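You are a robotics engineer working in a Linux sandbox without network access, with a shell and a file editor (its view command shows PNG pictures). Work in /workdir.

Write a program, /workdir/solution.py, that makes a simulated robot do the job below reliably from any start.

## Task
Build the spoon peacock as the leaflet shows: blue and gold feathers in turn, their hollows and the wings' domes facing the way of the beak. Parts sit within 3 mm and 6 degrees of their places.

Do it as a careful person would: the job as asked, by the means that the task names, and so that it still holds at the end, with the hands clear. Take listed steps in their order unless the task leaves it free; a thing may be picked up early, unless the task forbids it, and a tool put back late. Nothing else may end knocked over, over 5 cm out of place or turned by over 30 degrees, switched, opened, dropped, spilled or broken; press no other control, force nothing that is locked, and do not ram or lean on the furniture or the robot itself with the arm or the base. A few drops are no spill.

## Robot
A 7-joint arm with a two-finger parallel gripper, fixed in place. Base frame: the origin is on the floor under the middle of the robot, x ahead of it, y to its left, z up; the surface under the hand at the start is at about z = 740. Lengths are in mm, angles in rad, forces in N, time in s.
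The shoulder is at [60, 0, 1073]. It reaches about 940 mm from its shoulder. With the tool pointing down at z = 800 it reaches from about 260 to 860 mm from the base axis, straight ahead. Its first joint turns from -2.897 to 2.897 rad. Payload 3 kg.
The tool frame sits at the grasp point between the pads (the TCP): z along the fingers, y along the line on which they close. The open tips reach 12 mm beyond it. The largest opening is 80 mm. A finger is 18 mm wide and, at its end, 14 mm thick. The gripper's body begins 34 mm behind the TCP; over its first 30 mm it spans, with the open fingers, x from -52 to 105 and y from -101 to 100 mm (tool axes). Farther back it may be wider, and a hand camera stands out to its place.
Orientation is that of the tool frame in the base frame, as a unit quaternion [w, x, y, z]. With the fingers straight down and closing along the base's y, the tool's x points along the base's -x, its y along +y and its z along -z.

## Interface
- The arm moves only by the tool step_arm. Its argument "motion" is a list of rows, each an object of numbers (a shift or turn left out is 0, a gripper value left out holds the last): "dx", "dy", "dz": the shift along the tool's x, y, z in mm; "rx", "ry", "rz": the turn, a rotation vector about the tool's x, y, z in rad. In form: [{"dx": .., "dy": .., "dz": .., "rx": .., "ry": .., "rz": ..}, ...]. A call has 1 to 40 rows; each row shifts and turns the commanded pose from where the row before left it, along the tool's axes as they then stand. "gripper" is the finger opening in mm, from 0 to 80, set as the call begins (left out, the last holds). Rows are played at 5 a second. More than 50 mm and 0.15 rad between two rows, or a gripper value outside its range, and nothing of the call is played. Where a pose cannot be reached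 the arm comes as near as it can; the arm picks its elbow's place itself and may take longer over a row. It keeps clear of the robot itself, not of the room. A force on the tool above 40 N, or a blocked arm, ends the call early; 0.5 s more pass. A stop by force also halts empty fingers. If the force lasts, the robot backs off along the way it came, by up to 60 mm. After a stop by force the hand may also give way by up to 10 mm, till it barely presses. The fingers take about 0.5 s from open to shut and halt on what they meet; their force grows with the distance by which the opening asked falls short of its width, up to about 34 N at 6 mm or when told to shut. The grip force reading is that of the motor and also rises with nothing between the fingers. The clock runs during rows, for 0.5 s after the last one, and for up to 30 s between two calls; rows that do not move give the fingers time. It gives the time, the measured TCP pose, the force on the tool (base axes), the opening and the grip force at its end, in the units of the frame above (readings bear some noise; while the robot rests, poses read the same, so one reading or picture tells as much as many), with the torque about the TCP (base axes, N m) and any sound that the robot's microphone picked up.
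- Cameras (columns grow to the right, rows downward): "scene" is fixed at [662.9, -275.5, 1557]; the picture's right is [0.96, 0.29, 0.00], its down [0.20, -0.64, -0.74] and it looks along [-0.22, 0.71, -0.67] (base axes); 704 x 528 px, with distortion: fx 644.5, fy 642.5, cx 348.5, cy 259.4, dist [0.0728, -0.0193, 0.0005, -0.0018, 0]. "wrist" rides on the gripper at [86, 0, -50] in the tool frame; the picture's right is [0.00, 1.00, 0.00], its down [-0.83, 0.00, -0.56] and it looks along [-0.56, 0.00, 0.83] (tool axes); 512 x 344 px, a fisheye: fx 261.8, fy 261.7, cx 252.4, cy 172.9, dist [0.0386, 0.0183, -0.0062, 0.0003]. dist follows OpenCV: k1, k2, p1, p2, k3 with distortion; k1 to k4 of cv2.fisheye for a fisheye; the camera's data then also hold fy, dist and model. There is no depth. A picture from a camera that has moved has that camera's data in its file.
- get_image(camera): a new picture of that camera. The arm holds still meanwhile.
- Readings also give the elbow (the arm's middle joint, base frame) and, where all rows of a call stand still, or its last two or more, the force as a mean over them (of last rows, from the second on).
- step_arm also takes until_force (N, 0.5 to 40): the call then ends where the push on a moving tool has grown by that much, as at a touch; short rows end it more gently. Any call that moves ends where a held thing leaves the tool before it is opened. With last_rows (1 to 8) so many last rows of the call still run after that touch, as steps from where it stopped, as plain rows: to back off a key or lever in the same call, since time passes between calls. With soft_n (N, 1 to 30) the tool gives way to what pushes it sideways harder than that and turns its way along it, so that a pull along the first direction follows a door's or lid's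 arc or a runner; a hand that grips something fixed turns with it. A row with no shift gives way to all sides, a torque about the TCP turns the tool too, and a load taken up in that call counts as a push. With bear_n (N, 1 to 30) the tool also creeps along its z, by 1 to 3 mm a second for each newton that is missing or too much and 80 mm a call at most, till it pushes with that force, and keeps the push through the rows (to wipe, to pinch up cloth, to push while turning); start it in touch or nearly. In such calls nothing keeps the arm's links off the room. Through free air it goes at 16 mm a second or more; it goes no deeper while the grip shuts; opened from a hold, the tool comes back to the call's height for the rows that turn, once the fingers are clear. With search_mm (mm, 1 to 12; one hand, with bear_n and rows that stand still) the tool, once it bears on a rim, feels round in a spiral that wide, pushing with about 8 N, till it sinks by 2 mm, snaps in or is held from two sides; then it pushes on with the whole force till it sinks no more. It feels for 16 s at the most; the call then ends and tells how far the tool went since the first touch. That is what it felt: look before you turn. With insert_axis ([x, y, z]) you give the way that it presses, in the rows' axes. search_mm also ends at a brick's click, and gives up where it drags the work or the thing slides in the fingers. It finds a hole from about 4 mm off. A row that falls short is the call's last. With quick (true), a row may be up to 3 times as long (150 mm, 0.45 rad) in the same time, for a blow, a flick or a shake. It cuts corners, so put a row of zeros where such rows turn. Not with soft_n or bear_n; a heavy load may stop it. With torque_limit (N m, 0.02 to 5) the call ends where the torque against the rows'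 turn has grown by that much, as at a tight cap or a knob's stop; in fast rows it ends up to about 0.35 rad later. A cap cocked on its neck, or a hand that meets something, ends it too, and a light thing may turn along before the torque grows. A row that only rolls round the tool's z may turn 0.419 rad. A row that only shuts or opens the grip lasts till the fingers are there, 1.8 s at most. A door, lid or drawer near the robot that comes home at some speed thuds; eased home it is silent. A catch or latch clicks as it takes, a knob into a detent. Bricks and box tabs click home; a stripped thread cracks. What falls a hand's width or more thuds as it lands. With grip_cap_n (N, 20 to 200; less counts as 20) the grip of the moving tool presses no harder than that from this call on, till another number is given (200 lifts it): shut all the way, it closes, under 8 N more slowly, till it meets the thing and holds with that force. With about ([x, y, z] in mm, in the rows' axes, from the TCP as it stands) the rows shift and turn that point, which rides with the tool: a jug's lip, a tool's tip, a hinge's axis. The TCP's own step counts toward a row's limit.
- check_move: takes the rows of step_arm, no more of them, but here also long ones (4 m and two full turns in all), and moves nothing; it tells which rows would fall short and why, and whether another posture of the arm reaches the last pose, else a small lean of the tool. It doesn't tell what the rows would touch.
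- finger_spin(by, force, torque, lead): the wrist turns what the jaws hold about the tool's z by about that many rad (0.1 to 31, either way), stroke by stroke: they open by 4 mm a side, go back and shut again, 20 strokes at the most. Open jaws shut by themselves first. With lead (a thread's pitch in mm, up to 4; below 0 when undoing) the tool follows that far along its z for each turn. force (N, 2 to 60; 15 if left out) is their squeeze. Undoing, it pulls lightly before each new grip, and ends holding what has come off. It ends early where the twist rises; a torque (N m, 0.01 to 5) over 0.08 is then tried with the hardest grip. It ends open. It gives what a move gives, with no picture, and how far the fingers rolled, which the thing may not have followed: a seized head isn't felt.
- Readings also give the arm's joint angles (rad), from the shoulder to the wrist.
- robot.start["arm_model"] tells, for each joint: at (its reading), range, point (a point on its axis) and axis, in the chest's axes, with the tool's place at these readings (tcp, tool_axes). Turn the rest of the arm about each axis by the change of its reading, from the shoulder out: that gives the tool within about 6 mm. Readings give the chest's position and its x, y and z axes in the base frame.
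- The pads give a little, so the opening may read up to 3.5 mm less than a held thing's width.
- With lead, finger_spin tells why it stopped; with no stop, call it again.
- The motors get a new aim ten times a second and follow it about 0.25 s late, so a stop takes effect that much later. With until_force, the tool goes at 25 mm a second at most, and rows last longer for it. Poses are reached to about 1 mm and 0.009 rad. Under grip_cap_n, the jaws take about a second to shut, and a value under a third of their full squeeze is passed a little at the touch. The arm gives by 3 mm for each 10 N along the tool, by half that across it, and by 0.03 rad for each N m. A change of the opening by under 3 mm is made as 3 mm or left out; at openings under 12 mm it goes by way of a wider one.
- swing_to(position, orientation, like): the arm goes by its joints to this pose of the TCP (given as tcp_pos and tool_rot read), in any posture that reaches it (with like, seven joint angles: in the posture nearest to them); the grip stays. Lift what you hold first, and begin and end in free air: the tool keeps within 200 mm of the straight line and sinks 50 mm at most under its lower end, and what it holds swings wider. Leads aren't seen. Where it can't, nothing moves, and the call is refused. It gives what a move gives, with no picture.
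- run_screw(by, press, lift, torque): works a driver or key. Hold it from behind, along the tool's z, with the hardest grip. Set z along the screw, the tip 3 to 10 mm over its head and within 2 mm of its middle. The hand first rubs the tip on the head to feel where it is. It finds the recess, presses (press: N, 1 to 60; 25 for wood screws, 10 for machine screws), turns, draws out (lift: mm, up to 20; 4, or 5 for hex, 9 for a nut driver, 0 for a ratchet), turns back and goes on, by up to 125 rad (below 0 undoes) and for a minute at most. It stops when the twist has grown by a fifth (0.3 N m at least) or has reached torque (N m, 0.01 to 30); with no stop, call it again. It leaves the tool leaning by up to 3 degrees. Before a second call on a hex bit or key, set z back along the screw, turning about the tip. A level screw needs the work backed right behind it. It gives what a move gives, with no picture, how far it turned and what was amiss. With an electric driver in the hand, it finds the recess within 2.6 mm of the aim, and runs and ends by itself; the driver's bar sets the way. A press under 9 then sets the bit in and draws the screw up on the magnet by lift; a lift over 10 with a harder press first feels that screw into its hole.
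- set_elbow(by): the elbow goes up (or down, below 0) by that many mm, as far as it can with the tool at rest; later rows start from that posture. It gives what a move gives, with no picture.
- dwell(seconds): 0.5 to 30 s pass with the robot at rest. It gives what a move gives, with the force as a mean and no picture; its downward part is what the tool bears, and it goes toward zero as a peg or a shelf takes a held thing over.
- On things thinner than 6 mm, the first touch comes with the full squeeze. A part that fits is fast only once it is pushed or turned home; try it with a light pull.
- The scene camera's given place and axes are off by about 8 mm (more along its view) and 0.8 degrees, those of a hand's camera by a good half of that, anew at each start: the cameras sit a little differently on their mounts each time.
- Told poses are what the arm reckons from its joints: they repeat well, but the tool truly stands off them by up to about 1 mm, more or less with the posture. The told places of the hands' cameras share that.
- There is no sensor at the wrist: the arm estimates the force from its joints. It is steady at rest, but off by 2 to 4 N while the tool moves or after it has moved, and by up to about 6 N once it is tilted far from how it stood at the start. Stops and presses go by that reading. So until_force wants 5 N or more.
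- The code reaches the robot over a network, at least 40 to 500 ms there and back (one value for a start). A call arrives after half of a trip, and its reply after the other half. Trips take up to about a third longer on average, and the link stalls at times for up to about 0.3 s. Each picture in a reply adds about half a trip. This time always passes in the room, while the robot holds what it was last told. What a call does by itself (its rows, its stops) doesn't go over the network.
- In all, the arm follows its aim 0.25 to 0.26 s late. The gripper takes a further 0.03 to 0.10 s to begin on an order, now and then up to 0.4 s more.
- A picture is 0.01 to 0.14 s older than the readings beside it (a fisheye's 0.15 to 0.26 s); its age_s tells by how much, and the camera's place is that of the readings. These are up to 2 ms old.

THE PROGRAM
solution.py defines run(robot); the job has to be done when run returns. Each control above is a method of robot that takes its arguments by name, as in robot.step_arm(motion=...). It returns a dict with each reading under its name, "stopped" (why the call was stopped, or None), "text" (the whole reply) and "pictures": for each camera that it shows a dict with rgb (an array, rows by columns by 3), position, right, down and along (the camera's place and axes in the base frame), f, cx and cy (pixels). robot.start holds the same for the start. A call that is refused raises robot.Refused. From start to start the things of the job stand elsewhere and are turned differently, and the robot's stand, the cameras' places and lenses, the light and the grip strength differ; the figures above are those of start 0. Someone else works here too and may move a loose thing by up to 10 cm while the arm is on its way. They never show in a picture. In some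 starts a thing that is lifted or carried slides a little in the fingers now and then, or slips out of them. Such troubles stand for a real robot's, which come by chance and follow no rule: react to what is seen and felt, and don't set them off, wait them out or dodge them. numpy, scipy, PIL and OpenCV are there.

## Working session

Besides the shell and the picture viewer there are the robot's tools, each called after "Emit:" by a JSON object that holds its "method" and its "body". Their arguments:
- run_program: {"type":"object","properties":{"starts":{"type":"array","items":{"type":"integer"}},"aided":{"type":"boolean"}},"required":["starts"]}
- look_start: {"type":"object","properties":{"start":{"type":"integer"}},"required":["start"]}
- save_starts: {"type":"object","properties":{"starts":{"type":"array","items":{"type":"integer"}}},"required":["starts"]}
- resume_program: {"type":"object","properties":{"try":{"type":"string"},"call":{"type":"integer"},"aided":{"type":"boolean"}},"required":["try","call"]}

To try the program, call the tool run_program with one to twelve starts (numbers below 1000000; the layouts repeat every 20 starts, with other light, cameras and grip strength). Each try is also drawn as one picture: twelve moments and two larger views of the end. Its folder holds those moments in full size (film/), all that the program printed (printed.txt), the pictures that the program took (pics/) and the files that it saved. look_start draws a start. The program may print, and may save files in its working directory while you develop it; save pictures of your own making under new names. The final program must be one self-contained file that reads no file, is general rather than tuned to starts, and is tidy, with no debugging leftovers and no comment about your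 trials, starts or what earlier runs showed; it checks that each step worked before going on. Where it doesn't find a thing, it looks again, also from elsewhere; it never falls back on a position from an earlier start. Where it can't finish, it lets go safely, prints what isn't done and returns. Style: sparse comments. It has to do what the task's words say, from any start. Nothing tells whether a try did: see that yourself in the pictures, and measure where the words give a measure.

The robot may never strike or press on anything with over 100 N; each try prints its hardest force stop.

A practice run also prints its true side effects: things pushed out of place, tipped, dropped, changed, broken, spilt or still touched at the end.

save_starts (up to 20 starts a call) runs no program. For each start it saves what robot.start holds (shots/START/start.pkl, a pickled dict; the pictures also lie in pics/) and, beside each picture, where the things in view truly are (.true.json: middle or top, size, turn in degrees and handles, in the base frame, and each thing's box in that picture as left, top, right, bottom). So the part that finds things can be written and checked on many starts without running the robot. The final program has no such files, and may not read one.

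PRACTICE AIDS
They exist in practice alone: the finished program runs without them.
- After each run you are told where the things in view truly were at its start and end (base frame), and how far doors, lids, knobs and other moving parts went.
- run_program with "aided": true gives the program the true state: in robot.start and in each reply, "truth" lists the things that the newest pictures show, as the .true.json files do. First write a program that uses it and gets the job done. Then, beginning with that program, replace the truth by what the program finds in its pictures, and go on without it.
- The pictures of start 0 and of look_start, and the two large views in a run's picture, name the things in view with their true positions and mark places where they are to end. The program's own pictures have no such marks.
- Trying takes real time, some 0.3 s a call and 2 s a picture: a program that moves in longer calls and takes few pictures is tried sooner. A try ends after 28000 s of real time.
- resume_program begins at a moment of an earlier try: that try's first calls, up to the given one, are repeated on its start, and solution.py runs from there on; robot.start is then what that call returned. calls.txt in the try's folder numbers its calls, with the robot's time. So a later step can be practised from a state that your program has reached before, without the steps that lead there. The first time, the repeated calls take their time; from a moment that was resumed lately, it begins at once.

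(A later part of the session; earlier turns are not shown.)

View /workdir/v/a.png

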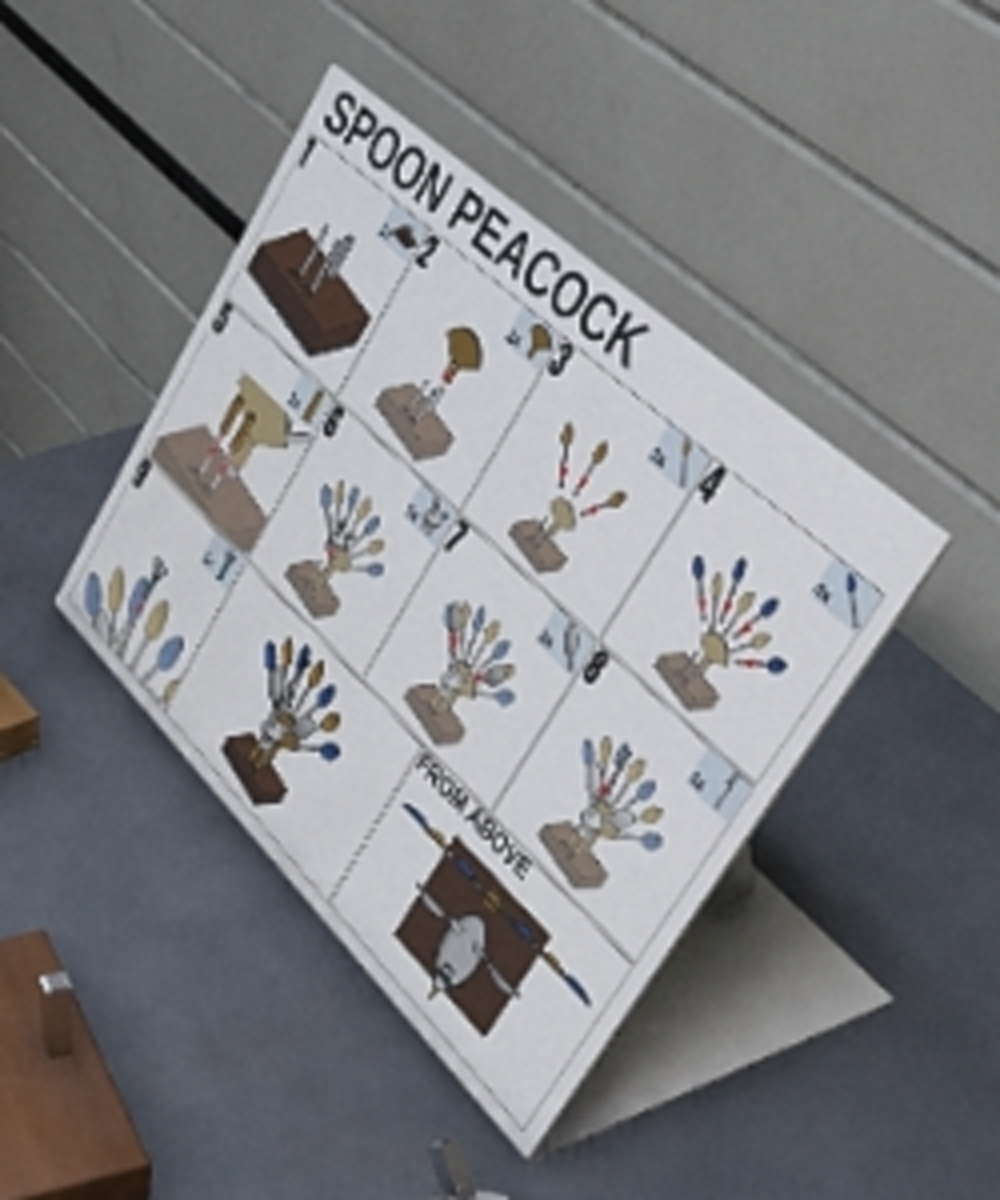

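View /workdir/v/b.png

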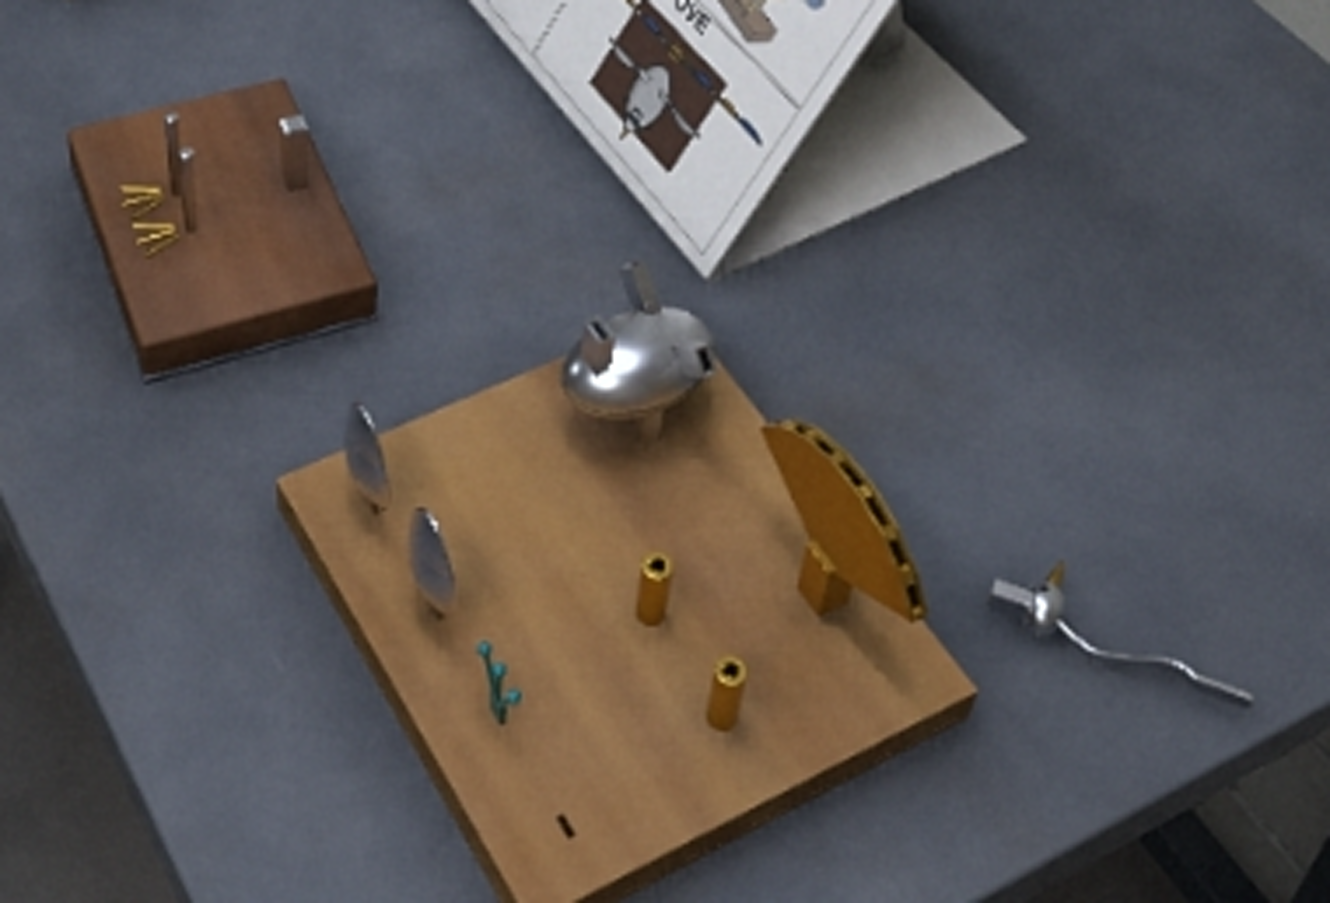

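View /workdir/v/m0.png

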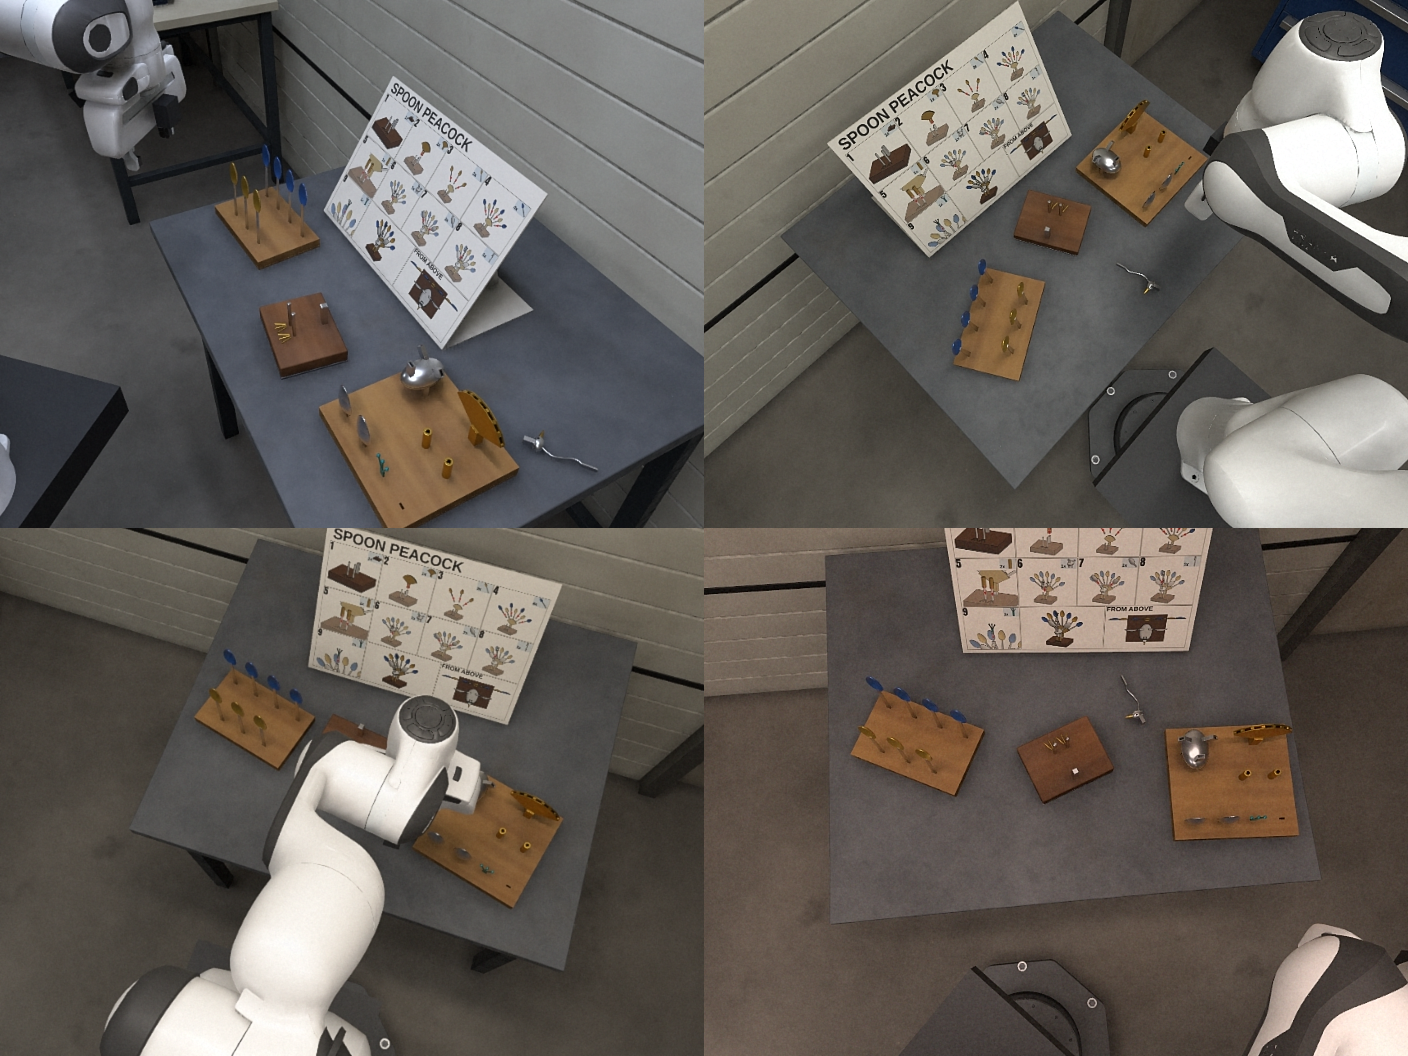

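View /workdir/v/m1.png

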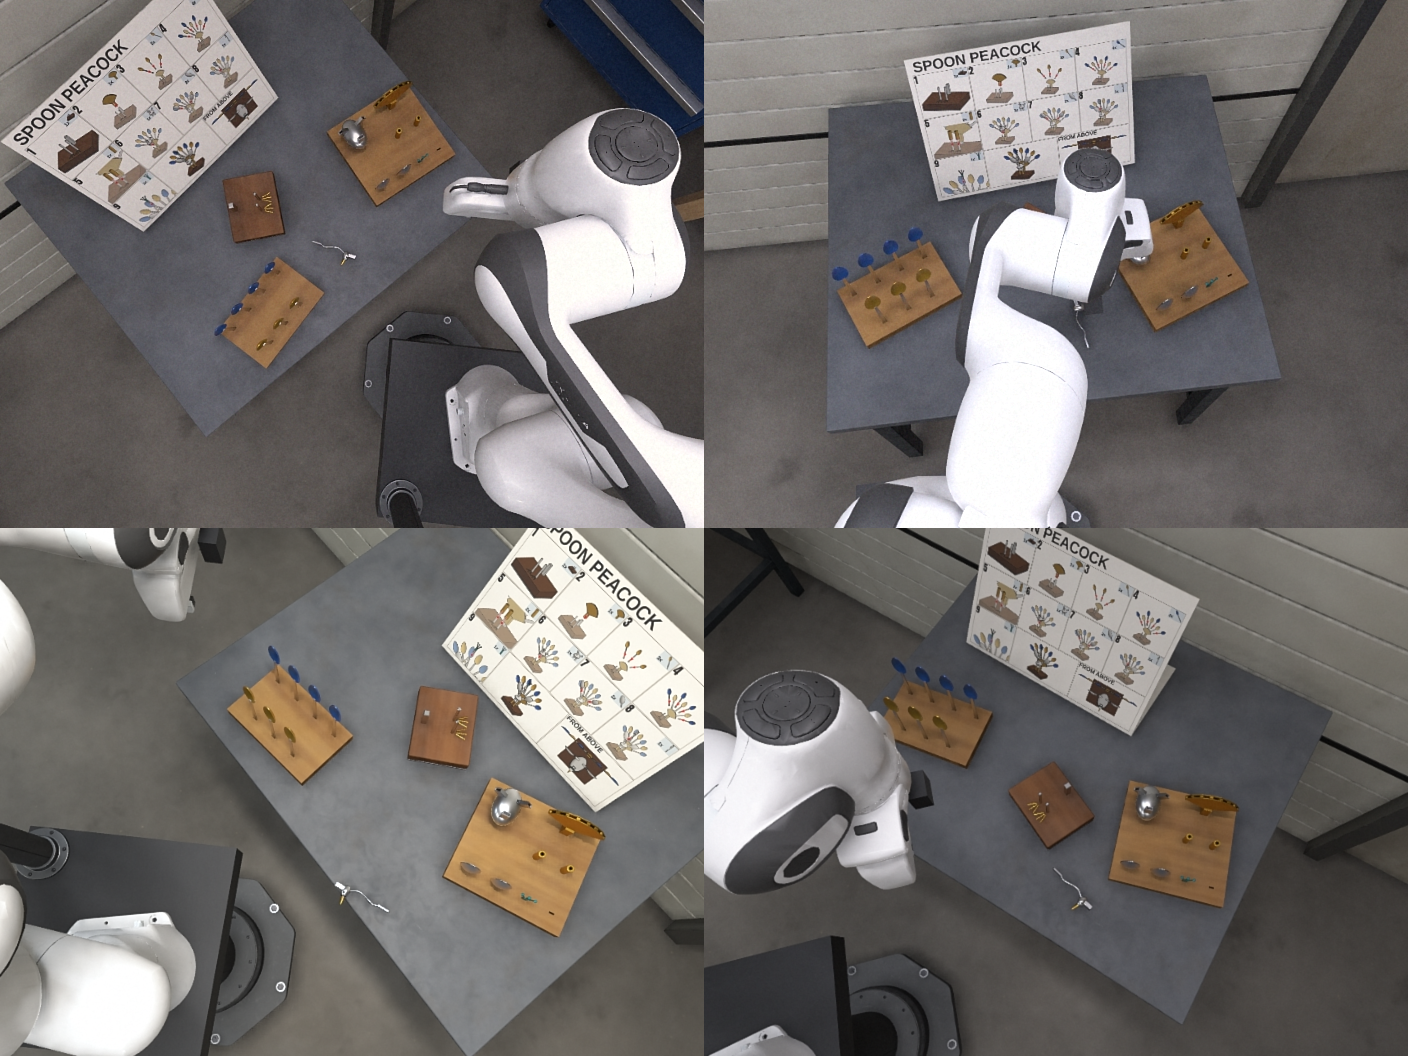

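View /workdir/v/m2.png

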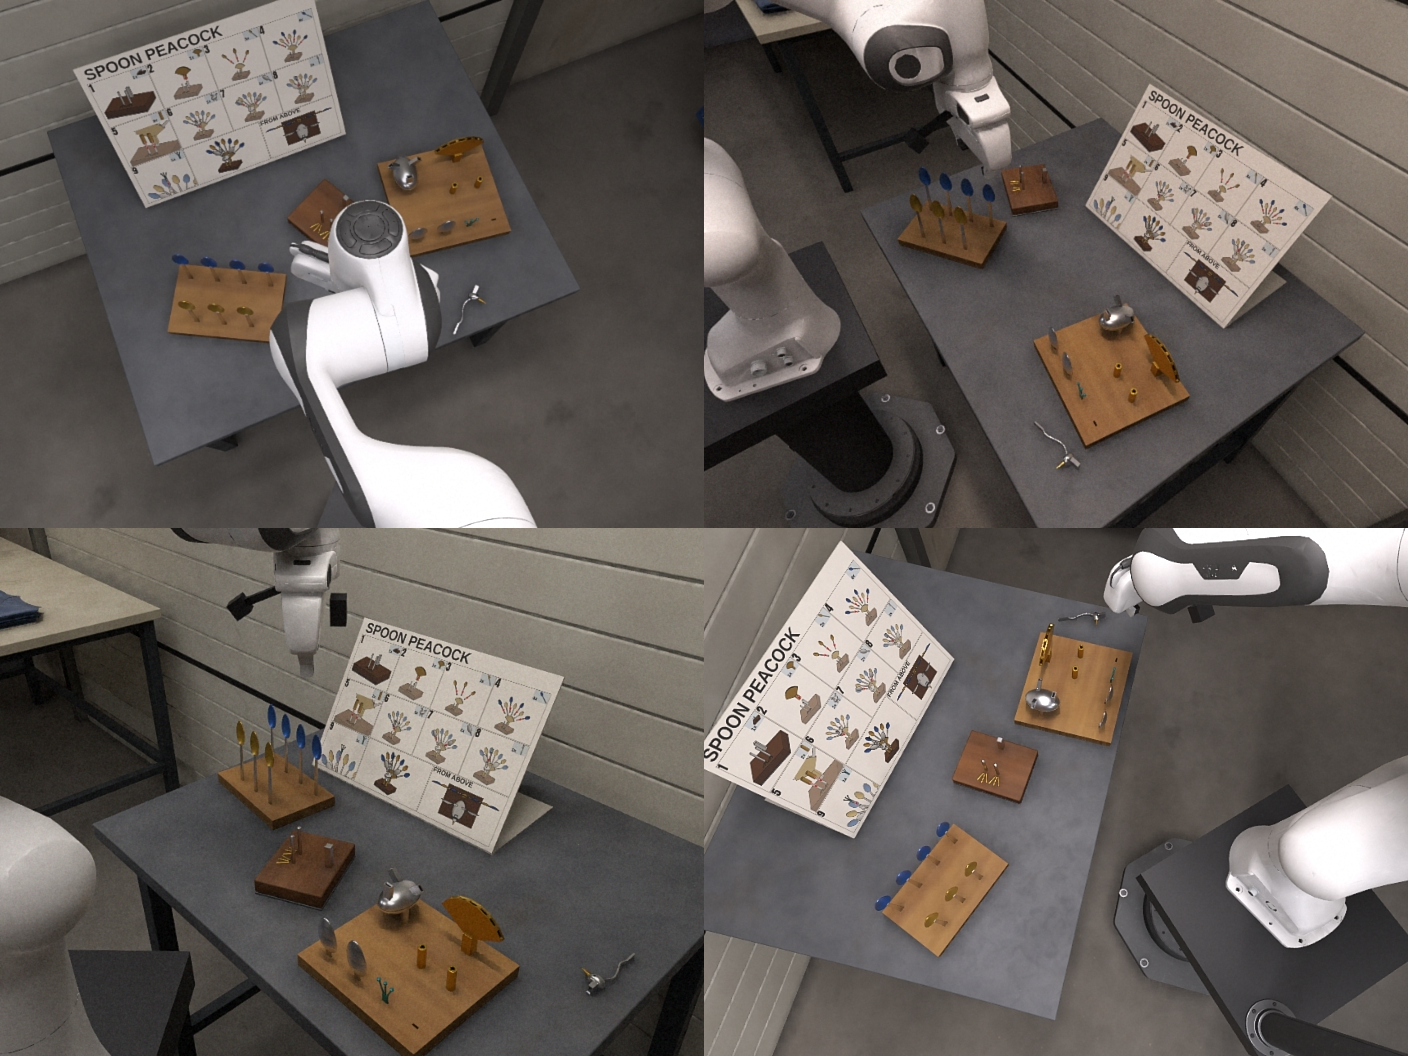

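View /workdir/v/m3.png

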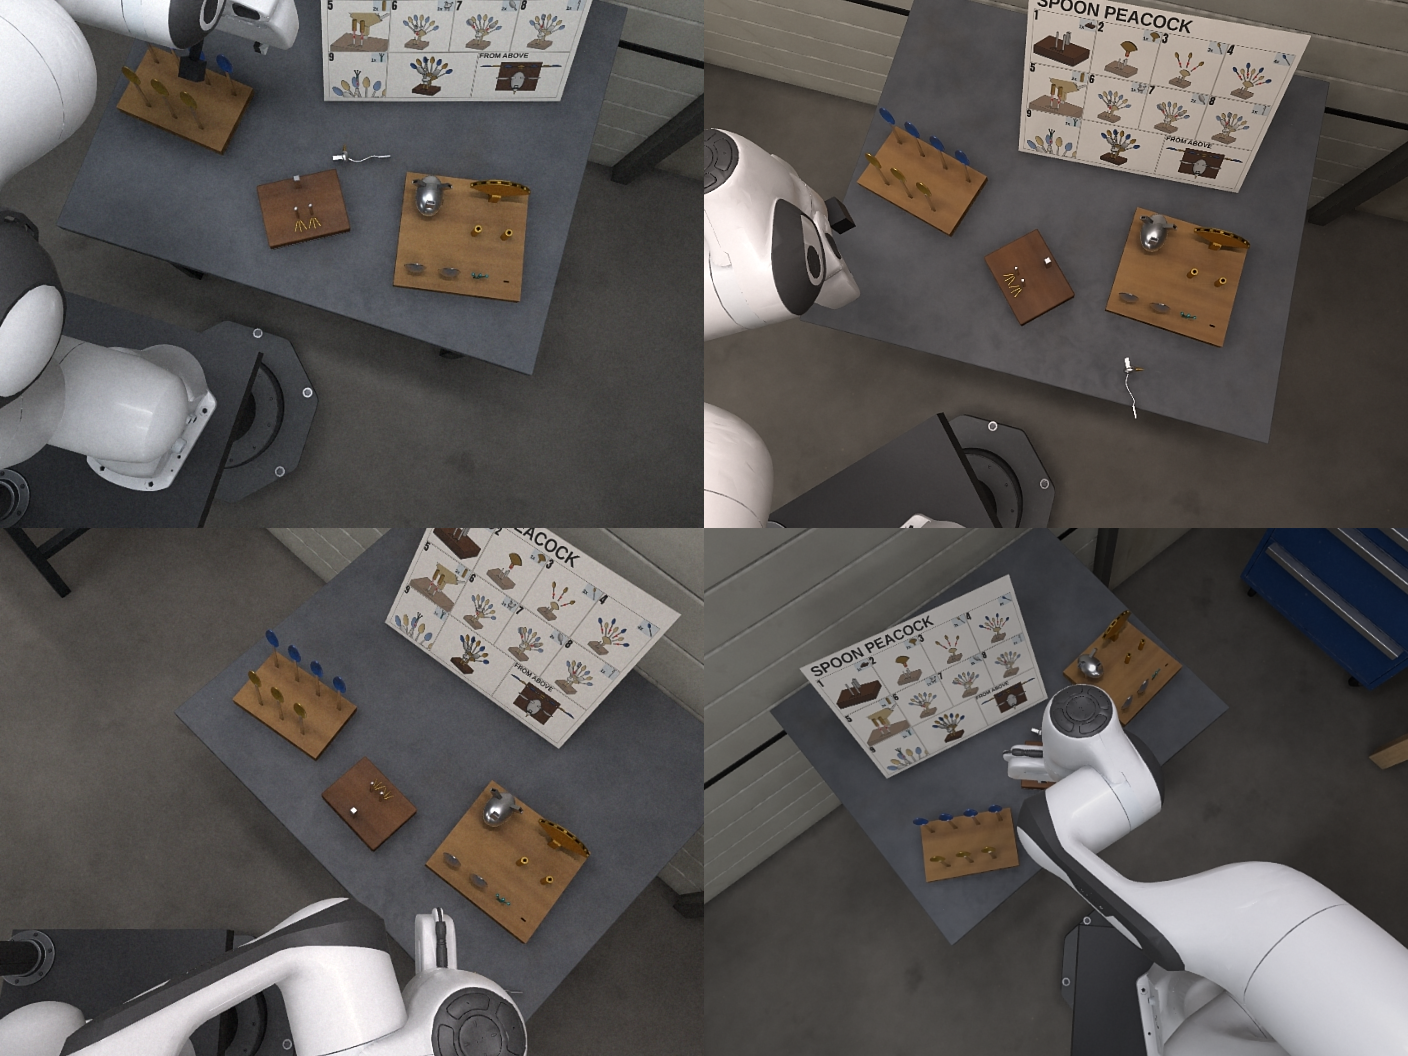

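View /workdir/v/m4.png

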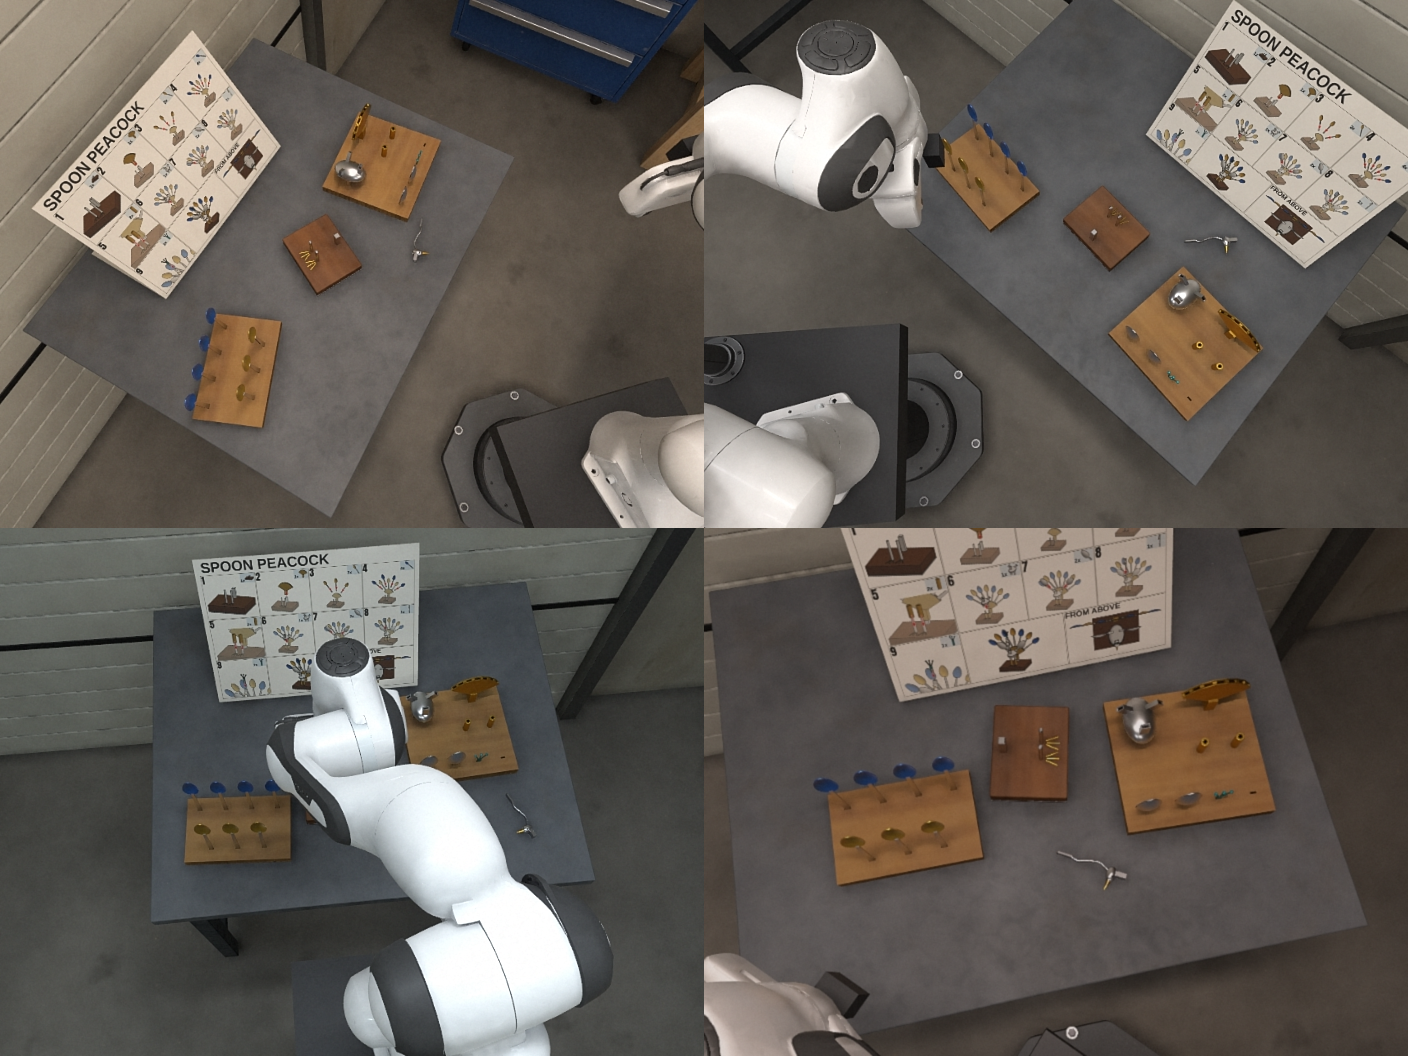

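```bash
cd /workdir; python3 - <<'E'
import json,pickle,numpy as np
for i in range(20):
    d=pickle.load(open(f'/workdir/shots/{i}/start.pkl','rb'))
    T={}
    for c in ('scene','wrist'):
        for x in json.load(open(f'/workdir/shots/{i}/pics/000_{c}.true.json'))['things']:
            T[(x['name'],tuple(x['centre']))]=x
    def g(n): return [x for k,x in T.items() if k[0]==n]
    s=f"{i:2d} tcp{np.round(d['tcp_pos']).astype(int)} "
    for n in ('peacock plinth','peacock body','tail fan','gold feather','peacock neck'):
        v=g(n)
        if v:
            x=v[len(v)//2]; c=x['centre']
            s+=f"| {n.split()[-1][:5]} {c[0]:.0f},{c[1]:.0f},{c[2]:.0f} y{x['yaw']:.0f} r{np.hypot(c[0]-60,c[1]):.0f} "
            if 'neck' in n: s+=f"t{x['tilt']} {x['foot_top_z']}"
        else: s+='| none '
    print(s)
    if i==0: print(set(k for x in T.values() for k in x))
E
python3 - <<'E'
import pickle
for i in range(20):
    d=pickle.load(open(f'/workdir/shots/{i}/start.pkl','rb'))
    w=d['pictures']['wrist'];s=d['pictures']['scene']
    print(i,w['f'],w['cx'],w['cy'],w['dist'],(w['position']-d['tcp_pos']).round(1),w['along'],s['f'],d['joint angles'])
E
```

```text
 0 tcp[ 138  456 1024] | plint 395,388,780 y-53 r513 | body 604,334,795 y-45 r638 | fan 695,269,803 y-45 r690 | feath 205,610,812 y-41 r627 | neck 812,304,747 y104 r811 t88 [736.0, 759.0]
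{'size', 'foot_top_z', 'yaw', 'centre', 'name', 'box', 'tilt'}
 1 tcp[ 346 -236 1048] | plint 571,-95,780 y28 r520 | body 575,-264,795 y-88 r579 | fan 598,-373,803 y-88 r655 | feath 466,112,812 y-60 r421 | neck 361,-124,747 y123 r326 t88 [736.0, 759.0]
 2 tcp[456 -68 991] | plint 586,64,780 y-98 r530 | body 576,-177,795 y-104 r546 | fan 568,-288,803 y-104 r584 | feath 564,279,812 y-105 r576 | neck 353,14,747 y-83 r293 t88 [735.0, 759.0]
 3 tcp[ 478 -158 1062] | plint 539,323,780 y156 r578 | body 687,158,795 y-48 r647 | fan 776,90,803 y-48 r722 | feath 363,535,812 y-72 r615 | neck 699,308,747 y174 r709 t88 [736.0, 759.0]
 4 tcp[ 383  111 1095] | plint 421,546,780 y17 r655 | body 593,342,795 y-51 r633 | fan 678,270,803 y-51 r674 | feath 180,452,812 y-32 r468 | neck 336,366,747 y-173 r458 t88 [736.0, 759.0]
 5 tcp[ 413 -200 1041] | plint 583,-132,780 y140 r539 | body 529,-333,795 y-69 r575 | fan 587,-429,803 y-69 r680 | feath 476,114,812 y-65 r431 | neck 410,-222,747 y-60 r414 t88 [736.0, 759.0]
 6 tcp[ 115  531 1076] | plint 507,480,780 y86 r656 | body 618,330,795 y-22 r648 | fan 728,308,803 y-22 r736 | feath 203,428,812 y-39 r451 | neck 388,144,747 y47 r358 t88 [736.0, 759.0]
 7 tcp[ 392  287 1091] | plint 604,356,780 y-69 r650 | body 779,304,795 y-28 r781 | fan 885,270,803 y-28 r868 | feath 394,559,812 y-36 r651 | neck 594,186,747 y-129 r565 t88 [736.0, 759.0]
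 8 tcp[ 402  270 1072] | plint 598,406,780 y-108 r674 | body 728,310,795 y-53 r736 | fan 810,235,803 y-53 r786 | feath 342,512,812 y-73 r585 | neck 533,100,747 y-72 r483 t88 [736.0, 759.0]
 9 tcp[ 447  -25 1020] | plint 625,107,780 y-109 r575 | body 557,-318,795 y-98 r590 | fan 562,-430,803 y-98 r661 | feath 383,55,812 y-53 r328 | neck 339,-436,747 y-145 r518 t88 [736.0, 759.0]
10 tcp[ 317  461 1077] | plint 307,387,780 y-109 r459 | body 447,273,795 y-46 r474 | fan 538,209,803 y-46 r522 | feath 201,603,812 y-52 r619 | neck 716,202,747 y154 r686 t88 [736.0, 759.0]
11 tcp[526  -8 990] | plint 484,347,780 y-139 r548 | body 543,204,795 y-45 r524 | fan 635,140,803 y-45 r592 | feath 293,524,812 y-67 r573 | neck 682,23,747 y177 r622 t88 [736.0, 759.0]
12 tcp[556  13 998] | plint 415,-124,780 y-59 r376 | body 489,-322,795 y-80 r536 | fan 528,-426,803 y-80 r633 | feath 509,140,812 y-96 r470 | neck 547,-187,747 y44 r522 t88 [736.0, 759.0]
13 tcp[ 189  469 1003] | plint 417,340,780 y-91 r493 | body 643,290,795 y-49 r651 | fan 731,221,803 y-49 r706 | feath 309,583,812 y-61 r634 | neck 482,79,747 y5 r429 t87 [735.0, 759.0]
14 tcp[ 469  122 1042] | plint 407,440,780 y133 r560 | body 632,422,795 y-39 r711 | fan 730,368,803 y-39 r764 | feath 245,608,812 y-36 r636 | neck 614,134,747 y110 r570 t88 [736.0, 759.0]
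15 tcp[ 407  264 1018] | plint 507,300,780 y-90 r538 | body 747,231,795 y-39 r725 | fan 845,178,803 y-39 r805 | feath 282,461,812 y-75 r512 | neck 591,306,747 y6 r613 t88 [736.0, 759.0]
16 tcp[ 396  -40 1095] | plint 582,441,780 y-163 r683 | body 733,336,795 y-39 r752 | fan 831,282,803 y-39 r821 | feath 385,624,812 y-23 r704 | neck 556,226,747 y40 r545 t88 [736.0, 759.0]
17 tcp[ 269  389 1048] | plint 578,380,780 y128 r642 | body 706,227,795 y-53 r685 | fan 789,152,803 y-53 r745 | feath 310,488,812 y-54 r548 | neck 785,331,747 y-70 r797 t88 [736.0, 759.0]
18 tcp[ 455   90 1002] | plint 492,111,780 y-2 r446 | body 635,-84,795 y-87 r581 | fan 661,-192,803 y-87 r631 | feath 390,301,812 y-93 r447 | neck 398,-241,747 y133 r415 t88 [736.0, 759.0]
19 tcp[  73  377 1062] | plint 467,444,780 y32 r602 | body 581,334,795 y-48 r619 | fan 670,266,803 y-48 r665 | feath 256,507,812 y-46 r544 | neck 369,280,747 y-145 r417 t88 [736.0, 759.0]
0 261.8 252.4 172.9 [ 0.0386  0.0183 -0.0062  0.0003] [-86.4  -0.7  50.9] [ 5.615e-01  8.000e-04 -8.275e-01] 644.5 [1.381, -0.195, 0.021, 2.419, 0.005, 0.916, 1.4]
1 261.8 252.4 172.9 [ 0.0386  0.0183 -0.0062  0.0003] [-85.8  -1.1  50.8] [ 5.640e-01  7.000e-04 -8.258e-01] 473.2 [-0.339, -0.553, -0.337, 2.648, -0.204, 1.031, -0.524]
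2 261.8 252.4 172.9 [ 0.0386  0.0183 -0.0062  0.0003] [-85.3  -0.4  50.4] [ 5.635e-01  7.000e-04 -8.261e-01] 708.2 [-0.082, -0.33, -0.091, 2.648, -0.038, 0.822, -0.143]
3 261.8 252.4 172.9 [ 0.0386  0.0183 -0.0062  0.0003] [-86.9   1.   51.1] [ 5.635e-01  4.000e-04 -8.261e-01] 592.9 [0.01, -0.309, -0.354, 2.409, -0.124, 1.028, -0.264]
4 261.8 252.4 172.9 [ 0.0386  0.0183 -0.0062  0.0003] [-85.8  -1.   51.1] [ 5.619e-01 -3.000e-04 -8.272e-01] 452.3 [0.4, -0.679, -0.061, 2.635, -0.042, 1.185, 0.368]
5 261.8 252.4 172.9 [ 0.0386  0.0183 -0.0062  0.0003] [-85.9   1.2  50.9] [ 0.5615  0.     -0.8274] 708.2 [-0.113, -0.428, -0.387, 2.562, -0.188, 0.988, -0.365]
6 261.8 252.4 172.9 [ 0.0386  0.0183 -0.0062  0.0003] [-86.8  -0.7  50.9] [ 0.5614  0.0019 -0.8276] 566.7 [1.435, -0.045, 0.031, 2.112, 0.003, 1.073, 1.464]
7 261.8 252.4 172.9 [ 0.0386  0.0183 -0.0062  0.0003] [-85.2  -0.8  51. ] [ 5.643e-01  2.000e-04 -8.255e-01] 514.0 [0.712, -0.346, 0.002, 2.386, 0.0, 1.1, 0.712]
8 261.8 252.4 172.9 [ 0.0386  0.0183 -0.0062  0.0003] [-85.2   0.5  50.9] [ 0.5604 -0.0009 -0.8282] 708.2 [0.63, -0.333, 0.035, 2.426, 0.014, 1.051, 0.656]
9 261.8 252.4 172.9 [ 0.0386  0.0183 -0.0062  0.0003] [-86.4  -1.2  51. ] [ 0.5632 -0.0015 -0.8264] 488.5 [-0.033, -0.426, -0.031, 2.651, -0.016, 0.915, -0.052]
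10 261.8 252.4 172.9 [ 0.0386  0.0183 -0.0062  0.0003] [-85.5   0.7  51.1] [ 5.621e-01 -5.000e-04 -8.270e-01] 708.2 [1.038, -0.061, 0.024, 2.126, 0.002, 1.079, 1.061]
11 261.8 252.4 172.9 [ 0.0386  0.0183 -0.0062  0.0003] [-84.9   0.2  50.9] [ 0.5611 -0.     -0.8278] 512.9 [0.003, -0.133, -0.021, 2.45, -0.003, 0.824, -0.014]
12 261.8 252.4 172.9 [ 0.0386  0.0183 -0.0062  0.0003] [-86.9  -0.4  50.9] [ 0.5611  0.0009 -0.8277] 607.9 [0.024, -0.061, 0.002, 2.342, 0.0, 0.859, 0.024]
13 261.8 252.4 172.9 [ 0.0386  0.0183 -0.0062  0.0003] [-85.7   0.9  51.4] [ 5.628e-01  2.000e-04 -8.266e-01] 562.1 [1.279, -0.094, 0.023, 2.367, 0.002, 0.869, 1.3]
14 261.8 252.4 172.9 [ 0.0386  0.0183 -0.0062  0.0003] [-87.    0.2  50.8] [ 0.5621 -0.0018 -0.8271] 574.4 [0.284, -0.328, 0.005, 2.501, 0.002, 0.969, 0.29]
15 261.8 252.4 172.9 [ 0.0386  0.0183 -0.0062  0.0003] [-86.7  -1.1  51. ] [ 5.618e-01 -1.000e-04 -8.273e-01] 454.8 [0.642, -0.267, 0.007, 2.51, 0.002, 0.899, 0.649]
16 261.8 252.4 172.9 [ 0.0386  0.0183 -0.0062  0.0003] [-87.1   0.6  50.9] [ 0.5616  0.0024 -0.8274] 509.6 [-0.091, -0.686, -0.03, 2.641, -0.01, 1.185, -0.105]
17 261.8 252.4 172.9 [ 0.0386  0.0183 -0.0062  0.0003] [-85.6  -0.7  51. ] [ 0.5632 -0.0015 -0.8263] 523.8 [1.068, -0.291, 0.01, 2.45, 0.003, 0.983, 1.075]
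18 261.8 252.4 172.9 [ 0.0386  0.0183 -0.0062  0.0003] [-85.1  -0.1  51.2] [ 0.5627  0.0013 -0.8267] 708.2 [0.209, -0.337, 0.014, 2.625, 0.007, 0.853, 0.22]
19 261.8 252.4 172.9 [ 0.0386  0.0183 -0.0062  0.0003] [-86.5   1.1  50.9] [ 0.562   0.0018 -0.8272] 690.2 [1.272, -0.534, 0.25, 2.608, 0.143, 1.056, 1.417]
```

Emit:
{"method": "look_start", "body": {"start": 3}}

```text
time: 0.0
tcp_pos: [478.5, -158.3, 1062.4]
tool_rot: [0.0, 0.0, 1.0, 0.0]
force: [0.0, 0.0, 0.0]
moment: [0.0, 0.0, 0.0]
opening: 80.0
grasp_force: 0.1
joint angles: [0.01, -0.309, -0.354, 2.409, -0.124, 1.028, -0.264]
elbow: [37.9, -29.1, 1398.1]
chest position: [0.0, 0.1, 1073.1]
chest axes: [[1.0, 0.0, 0.0], [0.0, 1.0, 0.0], [0.0, 0.0, 1.0]]
pictures: runs/002_start3/pics/000_scene.png, runs/002_start3/pics/000_wrist.png
```

View /workdir/runs/002_start3/pics/000_scene.png

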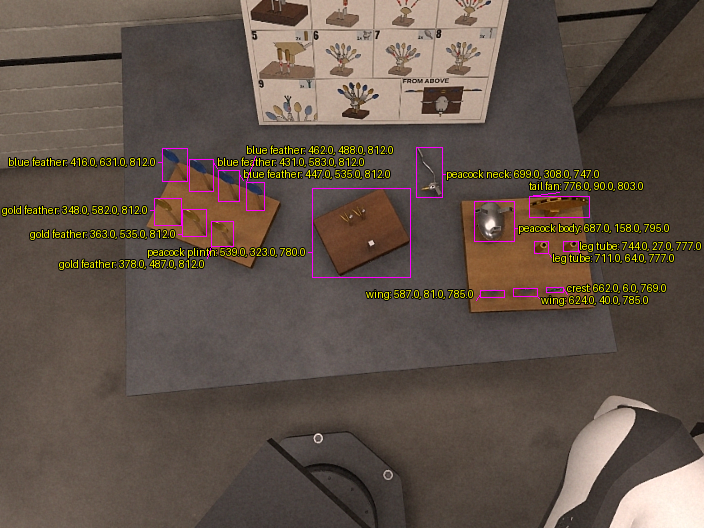

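```bash
cd /workdir; mkdir -p dev; cat > dev/base.py <<'E'
import numpy as np, cv2, time, pickle, os, sys
from scipy.spatial.transform import Rotation as Rot

def unit(v):
    v=np.asarray(v,float); return v/np.linalg.norm(v)
def quat2R(q): return Rot.from_quat([q[1],q[2],q[3],q[0]]).as_matrix()
def R2quat(R):
    q=Rot.from_matrix(R).as_quat(); return [q[3],q[0],q[1],q[2]]
def rv(v): return Rot.from_rotvec(np.asarray(v,float)).as_matrix()
def logR(R): return Rot.from_matrix(R).as_rotvec()
def Rz(a): return rv([0,0,a])
def Ry(a): return rv([0,a,0])
def Rx(a): return rv([a,0,0])
def T(R=np.eye(3),p=(0,0,0)):
    M=np.eye(4); M[:3,:3]=R; M[:3,3]=p; return M
def inv(M): return T(M[:3,:3].T,-M[:3,:3].T@M[:3,3])
def app(M,P): return np.asarray(P,float)@M[:3,:3].T+M[:3,3]
DOWN=np.diag([-1.,1,-1])
CAM=T(np.array([[0,1,0],[-0.8275,0,-0.5615],[-0.5615,0,0.8275]]).T,[86,0,-50])

class Kin:
    def __init__(s,start):
        m=start['arm_model']; c=np.array(start['chest position'])
        s.q0=np.array(m['at']); s.rng=np.array(m['range']); s.pt=np.array(m['point'])+c
        s.ax=np.array([unit(a) for a in m['axis']])
        u,_,vt=np.linalg.svd(np.array(m['tool_axes']).T)
        s.M=T(u@vt,np.array(m['tcp'])+c)
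    def fk(s,q):
        G=np.eye(4); A=[];P=[]
        for i in range(7):
            A.append(G[:3,:3]@s.ax[i]); P.append(app(G,s.pt[i]))
            R=rv(s.ax[i]*(q[i]-s.q0[i])); G=G@T(R,s.pt[i]-R@s.pt[i])
        return G@s.M,np.array(A),np.array(P)

class Arm:
    def __init__(s,robot):
        s.r=robot; s.last=robot.start; s.cmd=s.pose(); s.shots=[]
    def pose(s,d=None):
        d=d or s.last
        return T(quat2R(d['tool_rot']),d['tcp_pos'])
    def rows(s,A,B,step=40,turn=0.12):
        w=logR(A[:3,:3].T@B[:3,:3]); d=B[:3,3]-A[:3,3]
        n=max(1,int(np.ceil(max(np.linalg.norm(d)/step,np.linalg.norm(w)/turn))))
        out=[];R=A[:3,:3]
        for i in range(n):
            e=R.T@d/n
            out.append(dict(dx=e[0],dy=e[1],dz=e[2],rx=w[0]/n,ry=w[1]/n,rz=w[2]/n)); R=R@rv(w/n)
        return [{k:float(v) for k,v in r.items()} for r in out]
    def go(s,*Bs,step=40,turn=0.12,**kw):
        A=s.pose(); rows=[]
        for B in Bs:
            rows+=s.rows(A,B,step,turn); A=B
        for i in range(0,len(rows),40):
            s.last=s.r.step_arm(motion=rows[i:i+40],**kw)
            if s.last['stopped']: break
        P=s.pose()
        s.err=(P[:3,3]-A[:3,3],logR(P[:3,:3]@A[:3,:3].T))
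        return s.last
    def shot(s,cam='wrist',tag=''):
        d=s.r.get_image(camera=cam)
        p=dict(d['pictures'][cam]); p['tag']=tag; p['cam']=cam
        p['read']={k:v for k,v in d.items() if k not in('pictures',)}
        s.shots.append(p); return p
def camview(target,dist,az,el,roll=0):
    """camera looks at target from azimuth az (direction from target to camera), elevation el"""
    z=-np.array([np.cos(el)*np.cos(az),np.cos(el)*np.sin(az),np.sin(el)])
    x=np.array([np.sin(az),-np.cos(az),0.]); y=np.cross(z,x)
    C=T(np.c_[x,y,z]@Rz(roll),np.array(target)-z*dist)
    return C@inv(CAM)
E
cat > dev/body.py <<'E'
def run(robot):
    print(os.getcwd(), os.path.exists('/workdir/dev'), sys.version, os.cpu_count())
    print([a for a in dir(robot) if not a.startswith('_')])
    a=Arm(robot)
    tr=robot.start['truth']; print(tr)
    P=a.pose()
    t=time.time()
    r=a.go(T(P[:3,:3],P[:3,3]+[0,0,20])); print(time.time()-t,r['text'],list(r['pictures']),a.err); t=time.time()
    r=a.go(T(DOWN@Rz(-0.6),[500,300,1050])); print(time.time()-t,r['text'],a.err); t=time.time()
    p=a.shot(); print(time.time()-t,p['read']); t=time.time()
    p=a.shot('scene'); print(time.time()-t); t=time.time()
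    print(robot.check_move(motion=[dict(dx=-100,dz=100)]))
    print(robot.check_move(motion=[dict(dx=-700,dz=100)]))
    r=robot.dwell(seconds=0.5); print(r['text'])
    pickle.dump(a.shots,open('shots.pkl','wb'))
E
cat dev/base.py dev/body.py > solution.py
```

```text
(no output)
```

Emit:
{"method": "run_program", "body": {"starts": [3], "aided": true}}

```text
start 3: the program ran to its end; ended at 7 s after 7 calls; force stops 0; side effects: none; picture: runs/003_start3/film.png
truly, at the start (base frame, mm): peacock plinth middle [539.0, 323.0, 780.0], turned 156.0 degrees; tail fan middle [776.0, 90.0, 803.0], turned -48.0 degrees; blue feather middle [416.0, 631.0, 812.0], turned -72.0 degrees; gold feather middle [348.0, 582.0, 812.0], turned -72.0 degrees; blue feather middle [431.0, 583.0, 812.0], turned -72.0 degrees; gold feather middle [363.0, 535.0, 812.0], turned -72.0 degrees; blue feather middle [447.0, 535.0, 812.0], turned -72.0 degrees; gold feather middle [378.0, 487.0, 812.0], turned -72.0 degrees; blue feather middle [462.0, 488.0, 812.0], turned -72.0 degrees; leg tube middle [711.0, 64.0, 777.0], turned -48.0 degrees; leg tube middle [744.0, 27.0, 777.0], turned -48.0 degrees; peacock body middle [687.0, 158.0, 795.0], turned -48.0 degrees; wing middle [587.0, 81.0, 785.0], turned -48.0 degrees; wing middle [624.0, 40.0, 785.0], turned -48.0 degrees; peacock neck middle [699.0, 308.0, 747.0], turned 174.0 degrees; crest middle [662.0, 6.0, 769.0], turned -48.0 degrees
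truly, at the end (base frame, mm): peacock plinth middle [539.0, 323.0, 780.0], turned 156.0 degrees; tail fan middle [776.0, 90.0, 803.0], turned -48.0 degrees; blue feather middle [416.0, 631.0, 812.0], turned -72.0 degrees; gold feather middle [348.0, 582.0, 812.0], turned -72.0 degrees; blue feather middle [431.0, 583.0, 812.0], turned -72.0 degrees; gold feather middle [363.0, 535.0, 812.0], turned -72.0 degrees; blue feather middle [447.0, 535.0, 812.0], turned -72.0 degrees; gold feather middle [378.0, 487.0, 812.0], turned -72.0 degrees; blue feather middle [462.0, 488.0, 812.0], turned -72.0 degrees; leg tube middle [711.0, 64.0, 777.0], turned -48.0 degrees; leg tube middle [744.0, 27.0, 777.0], turned -48.0 degrees; peacock body middle [687.0, 158.0, 795.0], turned -48.0 degrees; wing middle [587.0, 81.0, 785.0], turned -48.0 degrees; wing middle [624.0, 40.0, 785.0], turned -48.0 degrees; peacock neck middle [699.0, 308.0, 747.0], turned 174.0 degrees; crest middle [662.0, 6.0, 769.0], turned -48.0 degrees
0]}, {'name': 'tail fan', 'centre': [776.0, 90.0, 803.0], 'size': [97.0, 15.0, 82.0], 'yaw': -48.0, 'tilt': 0, 'foot_top_z': [762.0, 844.0]}, {'name': 'blue feather', 'centre': [416.0, 631.0, 812.0], 'size': [28.0, 7.0, 136.0], 'yaw': -72.0, 'tilt': 3, 'foot_top_z': [744.0, 880.0]}, {'name': 'gold feather', 'centre': [348.0, 582.0, 812.0], 'size': [28.0, 7.0, 136.0], 'yaw': -72.0, 'tilt': 3, 'foot_top_z': [744.0, 880.0]}, {'name': 'blue feather', 'centre': [431.0, 583.0, 812.0], 'size': [28.0, 7.0, 136.0], 'yaw': -72.0, 'tilt': 3, 'foot_top_z': [744.0, 880.0]}, {'name': 'gold feather', 'centre': [363.0, 535.0, 812.0], 'size': [28.0, 7.0, 136.0], 'yaw': -72.0, 'tilt': 3, 'foot_top_z': [744.0, 880.0]}, {'name': 'blue feather', 'centre': [447.0, 535.0, 812.0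], 'size': [28.0, 7.0, 136.0], 'yaw': -72.0, 'tilt': 3, 'foot_top_z': [744.0, 880.0]}, {'name': 'gold feather', 'centre': [378.0, 487.0, 812.0], 'size': [28.0, 7.0, 136.0], 'yaw': -72.0, 'tilt': 3, 'foot_top_z': [744.0, 880.0]}, {'name': 'blue feather', 'centre': [462.0, 488.0, 812.0], 'size': [28.0, 7.0, 136.0], 'yaw': -72.0, 'tilt': 3, 'foot_top_z': [744.0, 880.0]}, {'name': 'leg tube', 'centre': [711.0, 64.0, 777.0], 'size': [12.0, 12.0, 34.0], 'yaw': -48.0, 'tilt': 0, 'foot_top_z': [760.0, 794.0]}, {'name': 'leg tube', 'centre': [744.0, 27.0, 777.0], 'size': [12.0, 12.0, 34.0], 'yaw': -48.0, 'tilt': 0, 'foot_top_z': [760.0, 794.0]}, {'name': 'peacock body', 'centre': [687.0, 158.0, 795.0], 'size': [66.0, 70.0, 70.0], 'yaw': -48.0, 'tilt': 0, 'foot_top_z': [760.0, 830.0]}, {'name': 'wing', 'centre': [587.0, 81.0, 785.0], 'size': [36.0, 9.0, 82.0], 'yaw': -48.0, 'tilt': 3, 'foot_top_z': [744.0, 826.0]}, {'name': 'wing', 'centre': [624.0, 40.0, 785.0], 'size': [36.0, 9.0, 82.0], 'yaw': -48.0, 'tilt': 3, 'foot_top_z': [744.0, 826.0]}, {'name': 'peacock neck', 'centre': [699.0, 308.0, 747.0], 'size': [16.0, 36.0, 102.0], 'yaw': 174.0, 'tilt': 88, 'foot_top_z': [736.0, 759.0]}, {'name': 'crest', 'centre': [662.0, 6.0, 769.0], 'size': [27.0, 5.0, 50.0], 'yaw': -48.0, 'tilt': 1, 'foot_top_z': [744.0, 794.0]}], 'pictures': {}}
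time: 6.4
tcp_pos: [500.2, 299.6, 1049.9]
tool_rot: [0.001, -0.296, 0.955, -0.001]
force: [-0.9, -2.0, 0.8]
mean force: [-1.1, -1.92, 0.79]
moment: [0.2, -0.1, 0.09]
opening: 80.0
grasp_force: 0.0
joint angles: [0.433, -0.024, 0.166, 2.155, 0.002, 1.009, -0.003]
elbow: [121.0, 43.0, 1391.2]
chest position: [0.0, 0.1, 1073.1]
chest axes: [[1.0, 0.0, 0.0], [0.0, 1.0, 0.0], [0.0, 0.0, 1.0]]
```

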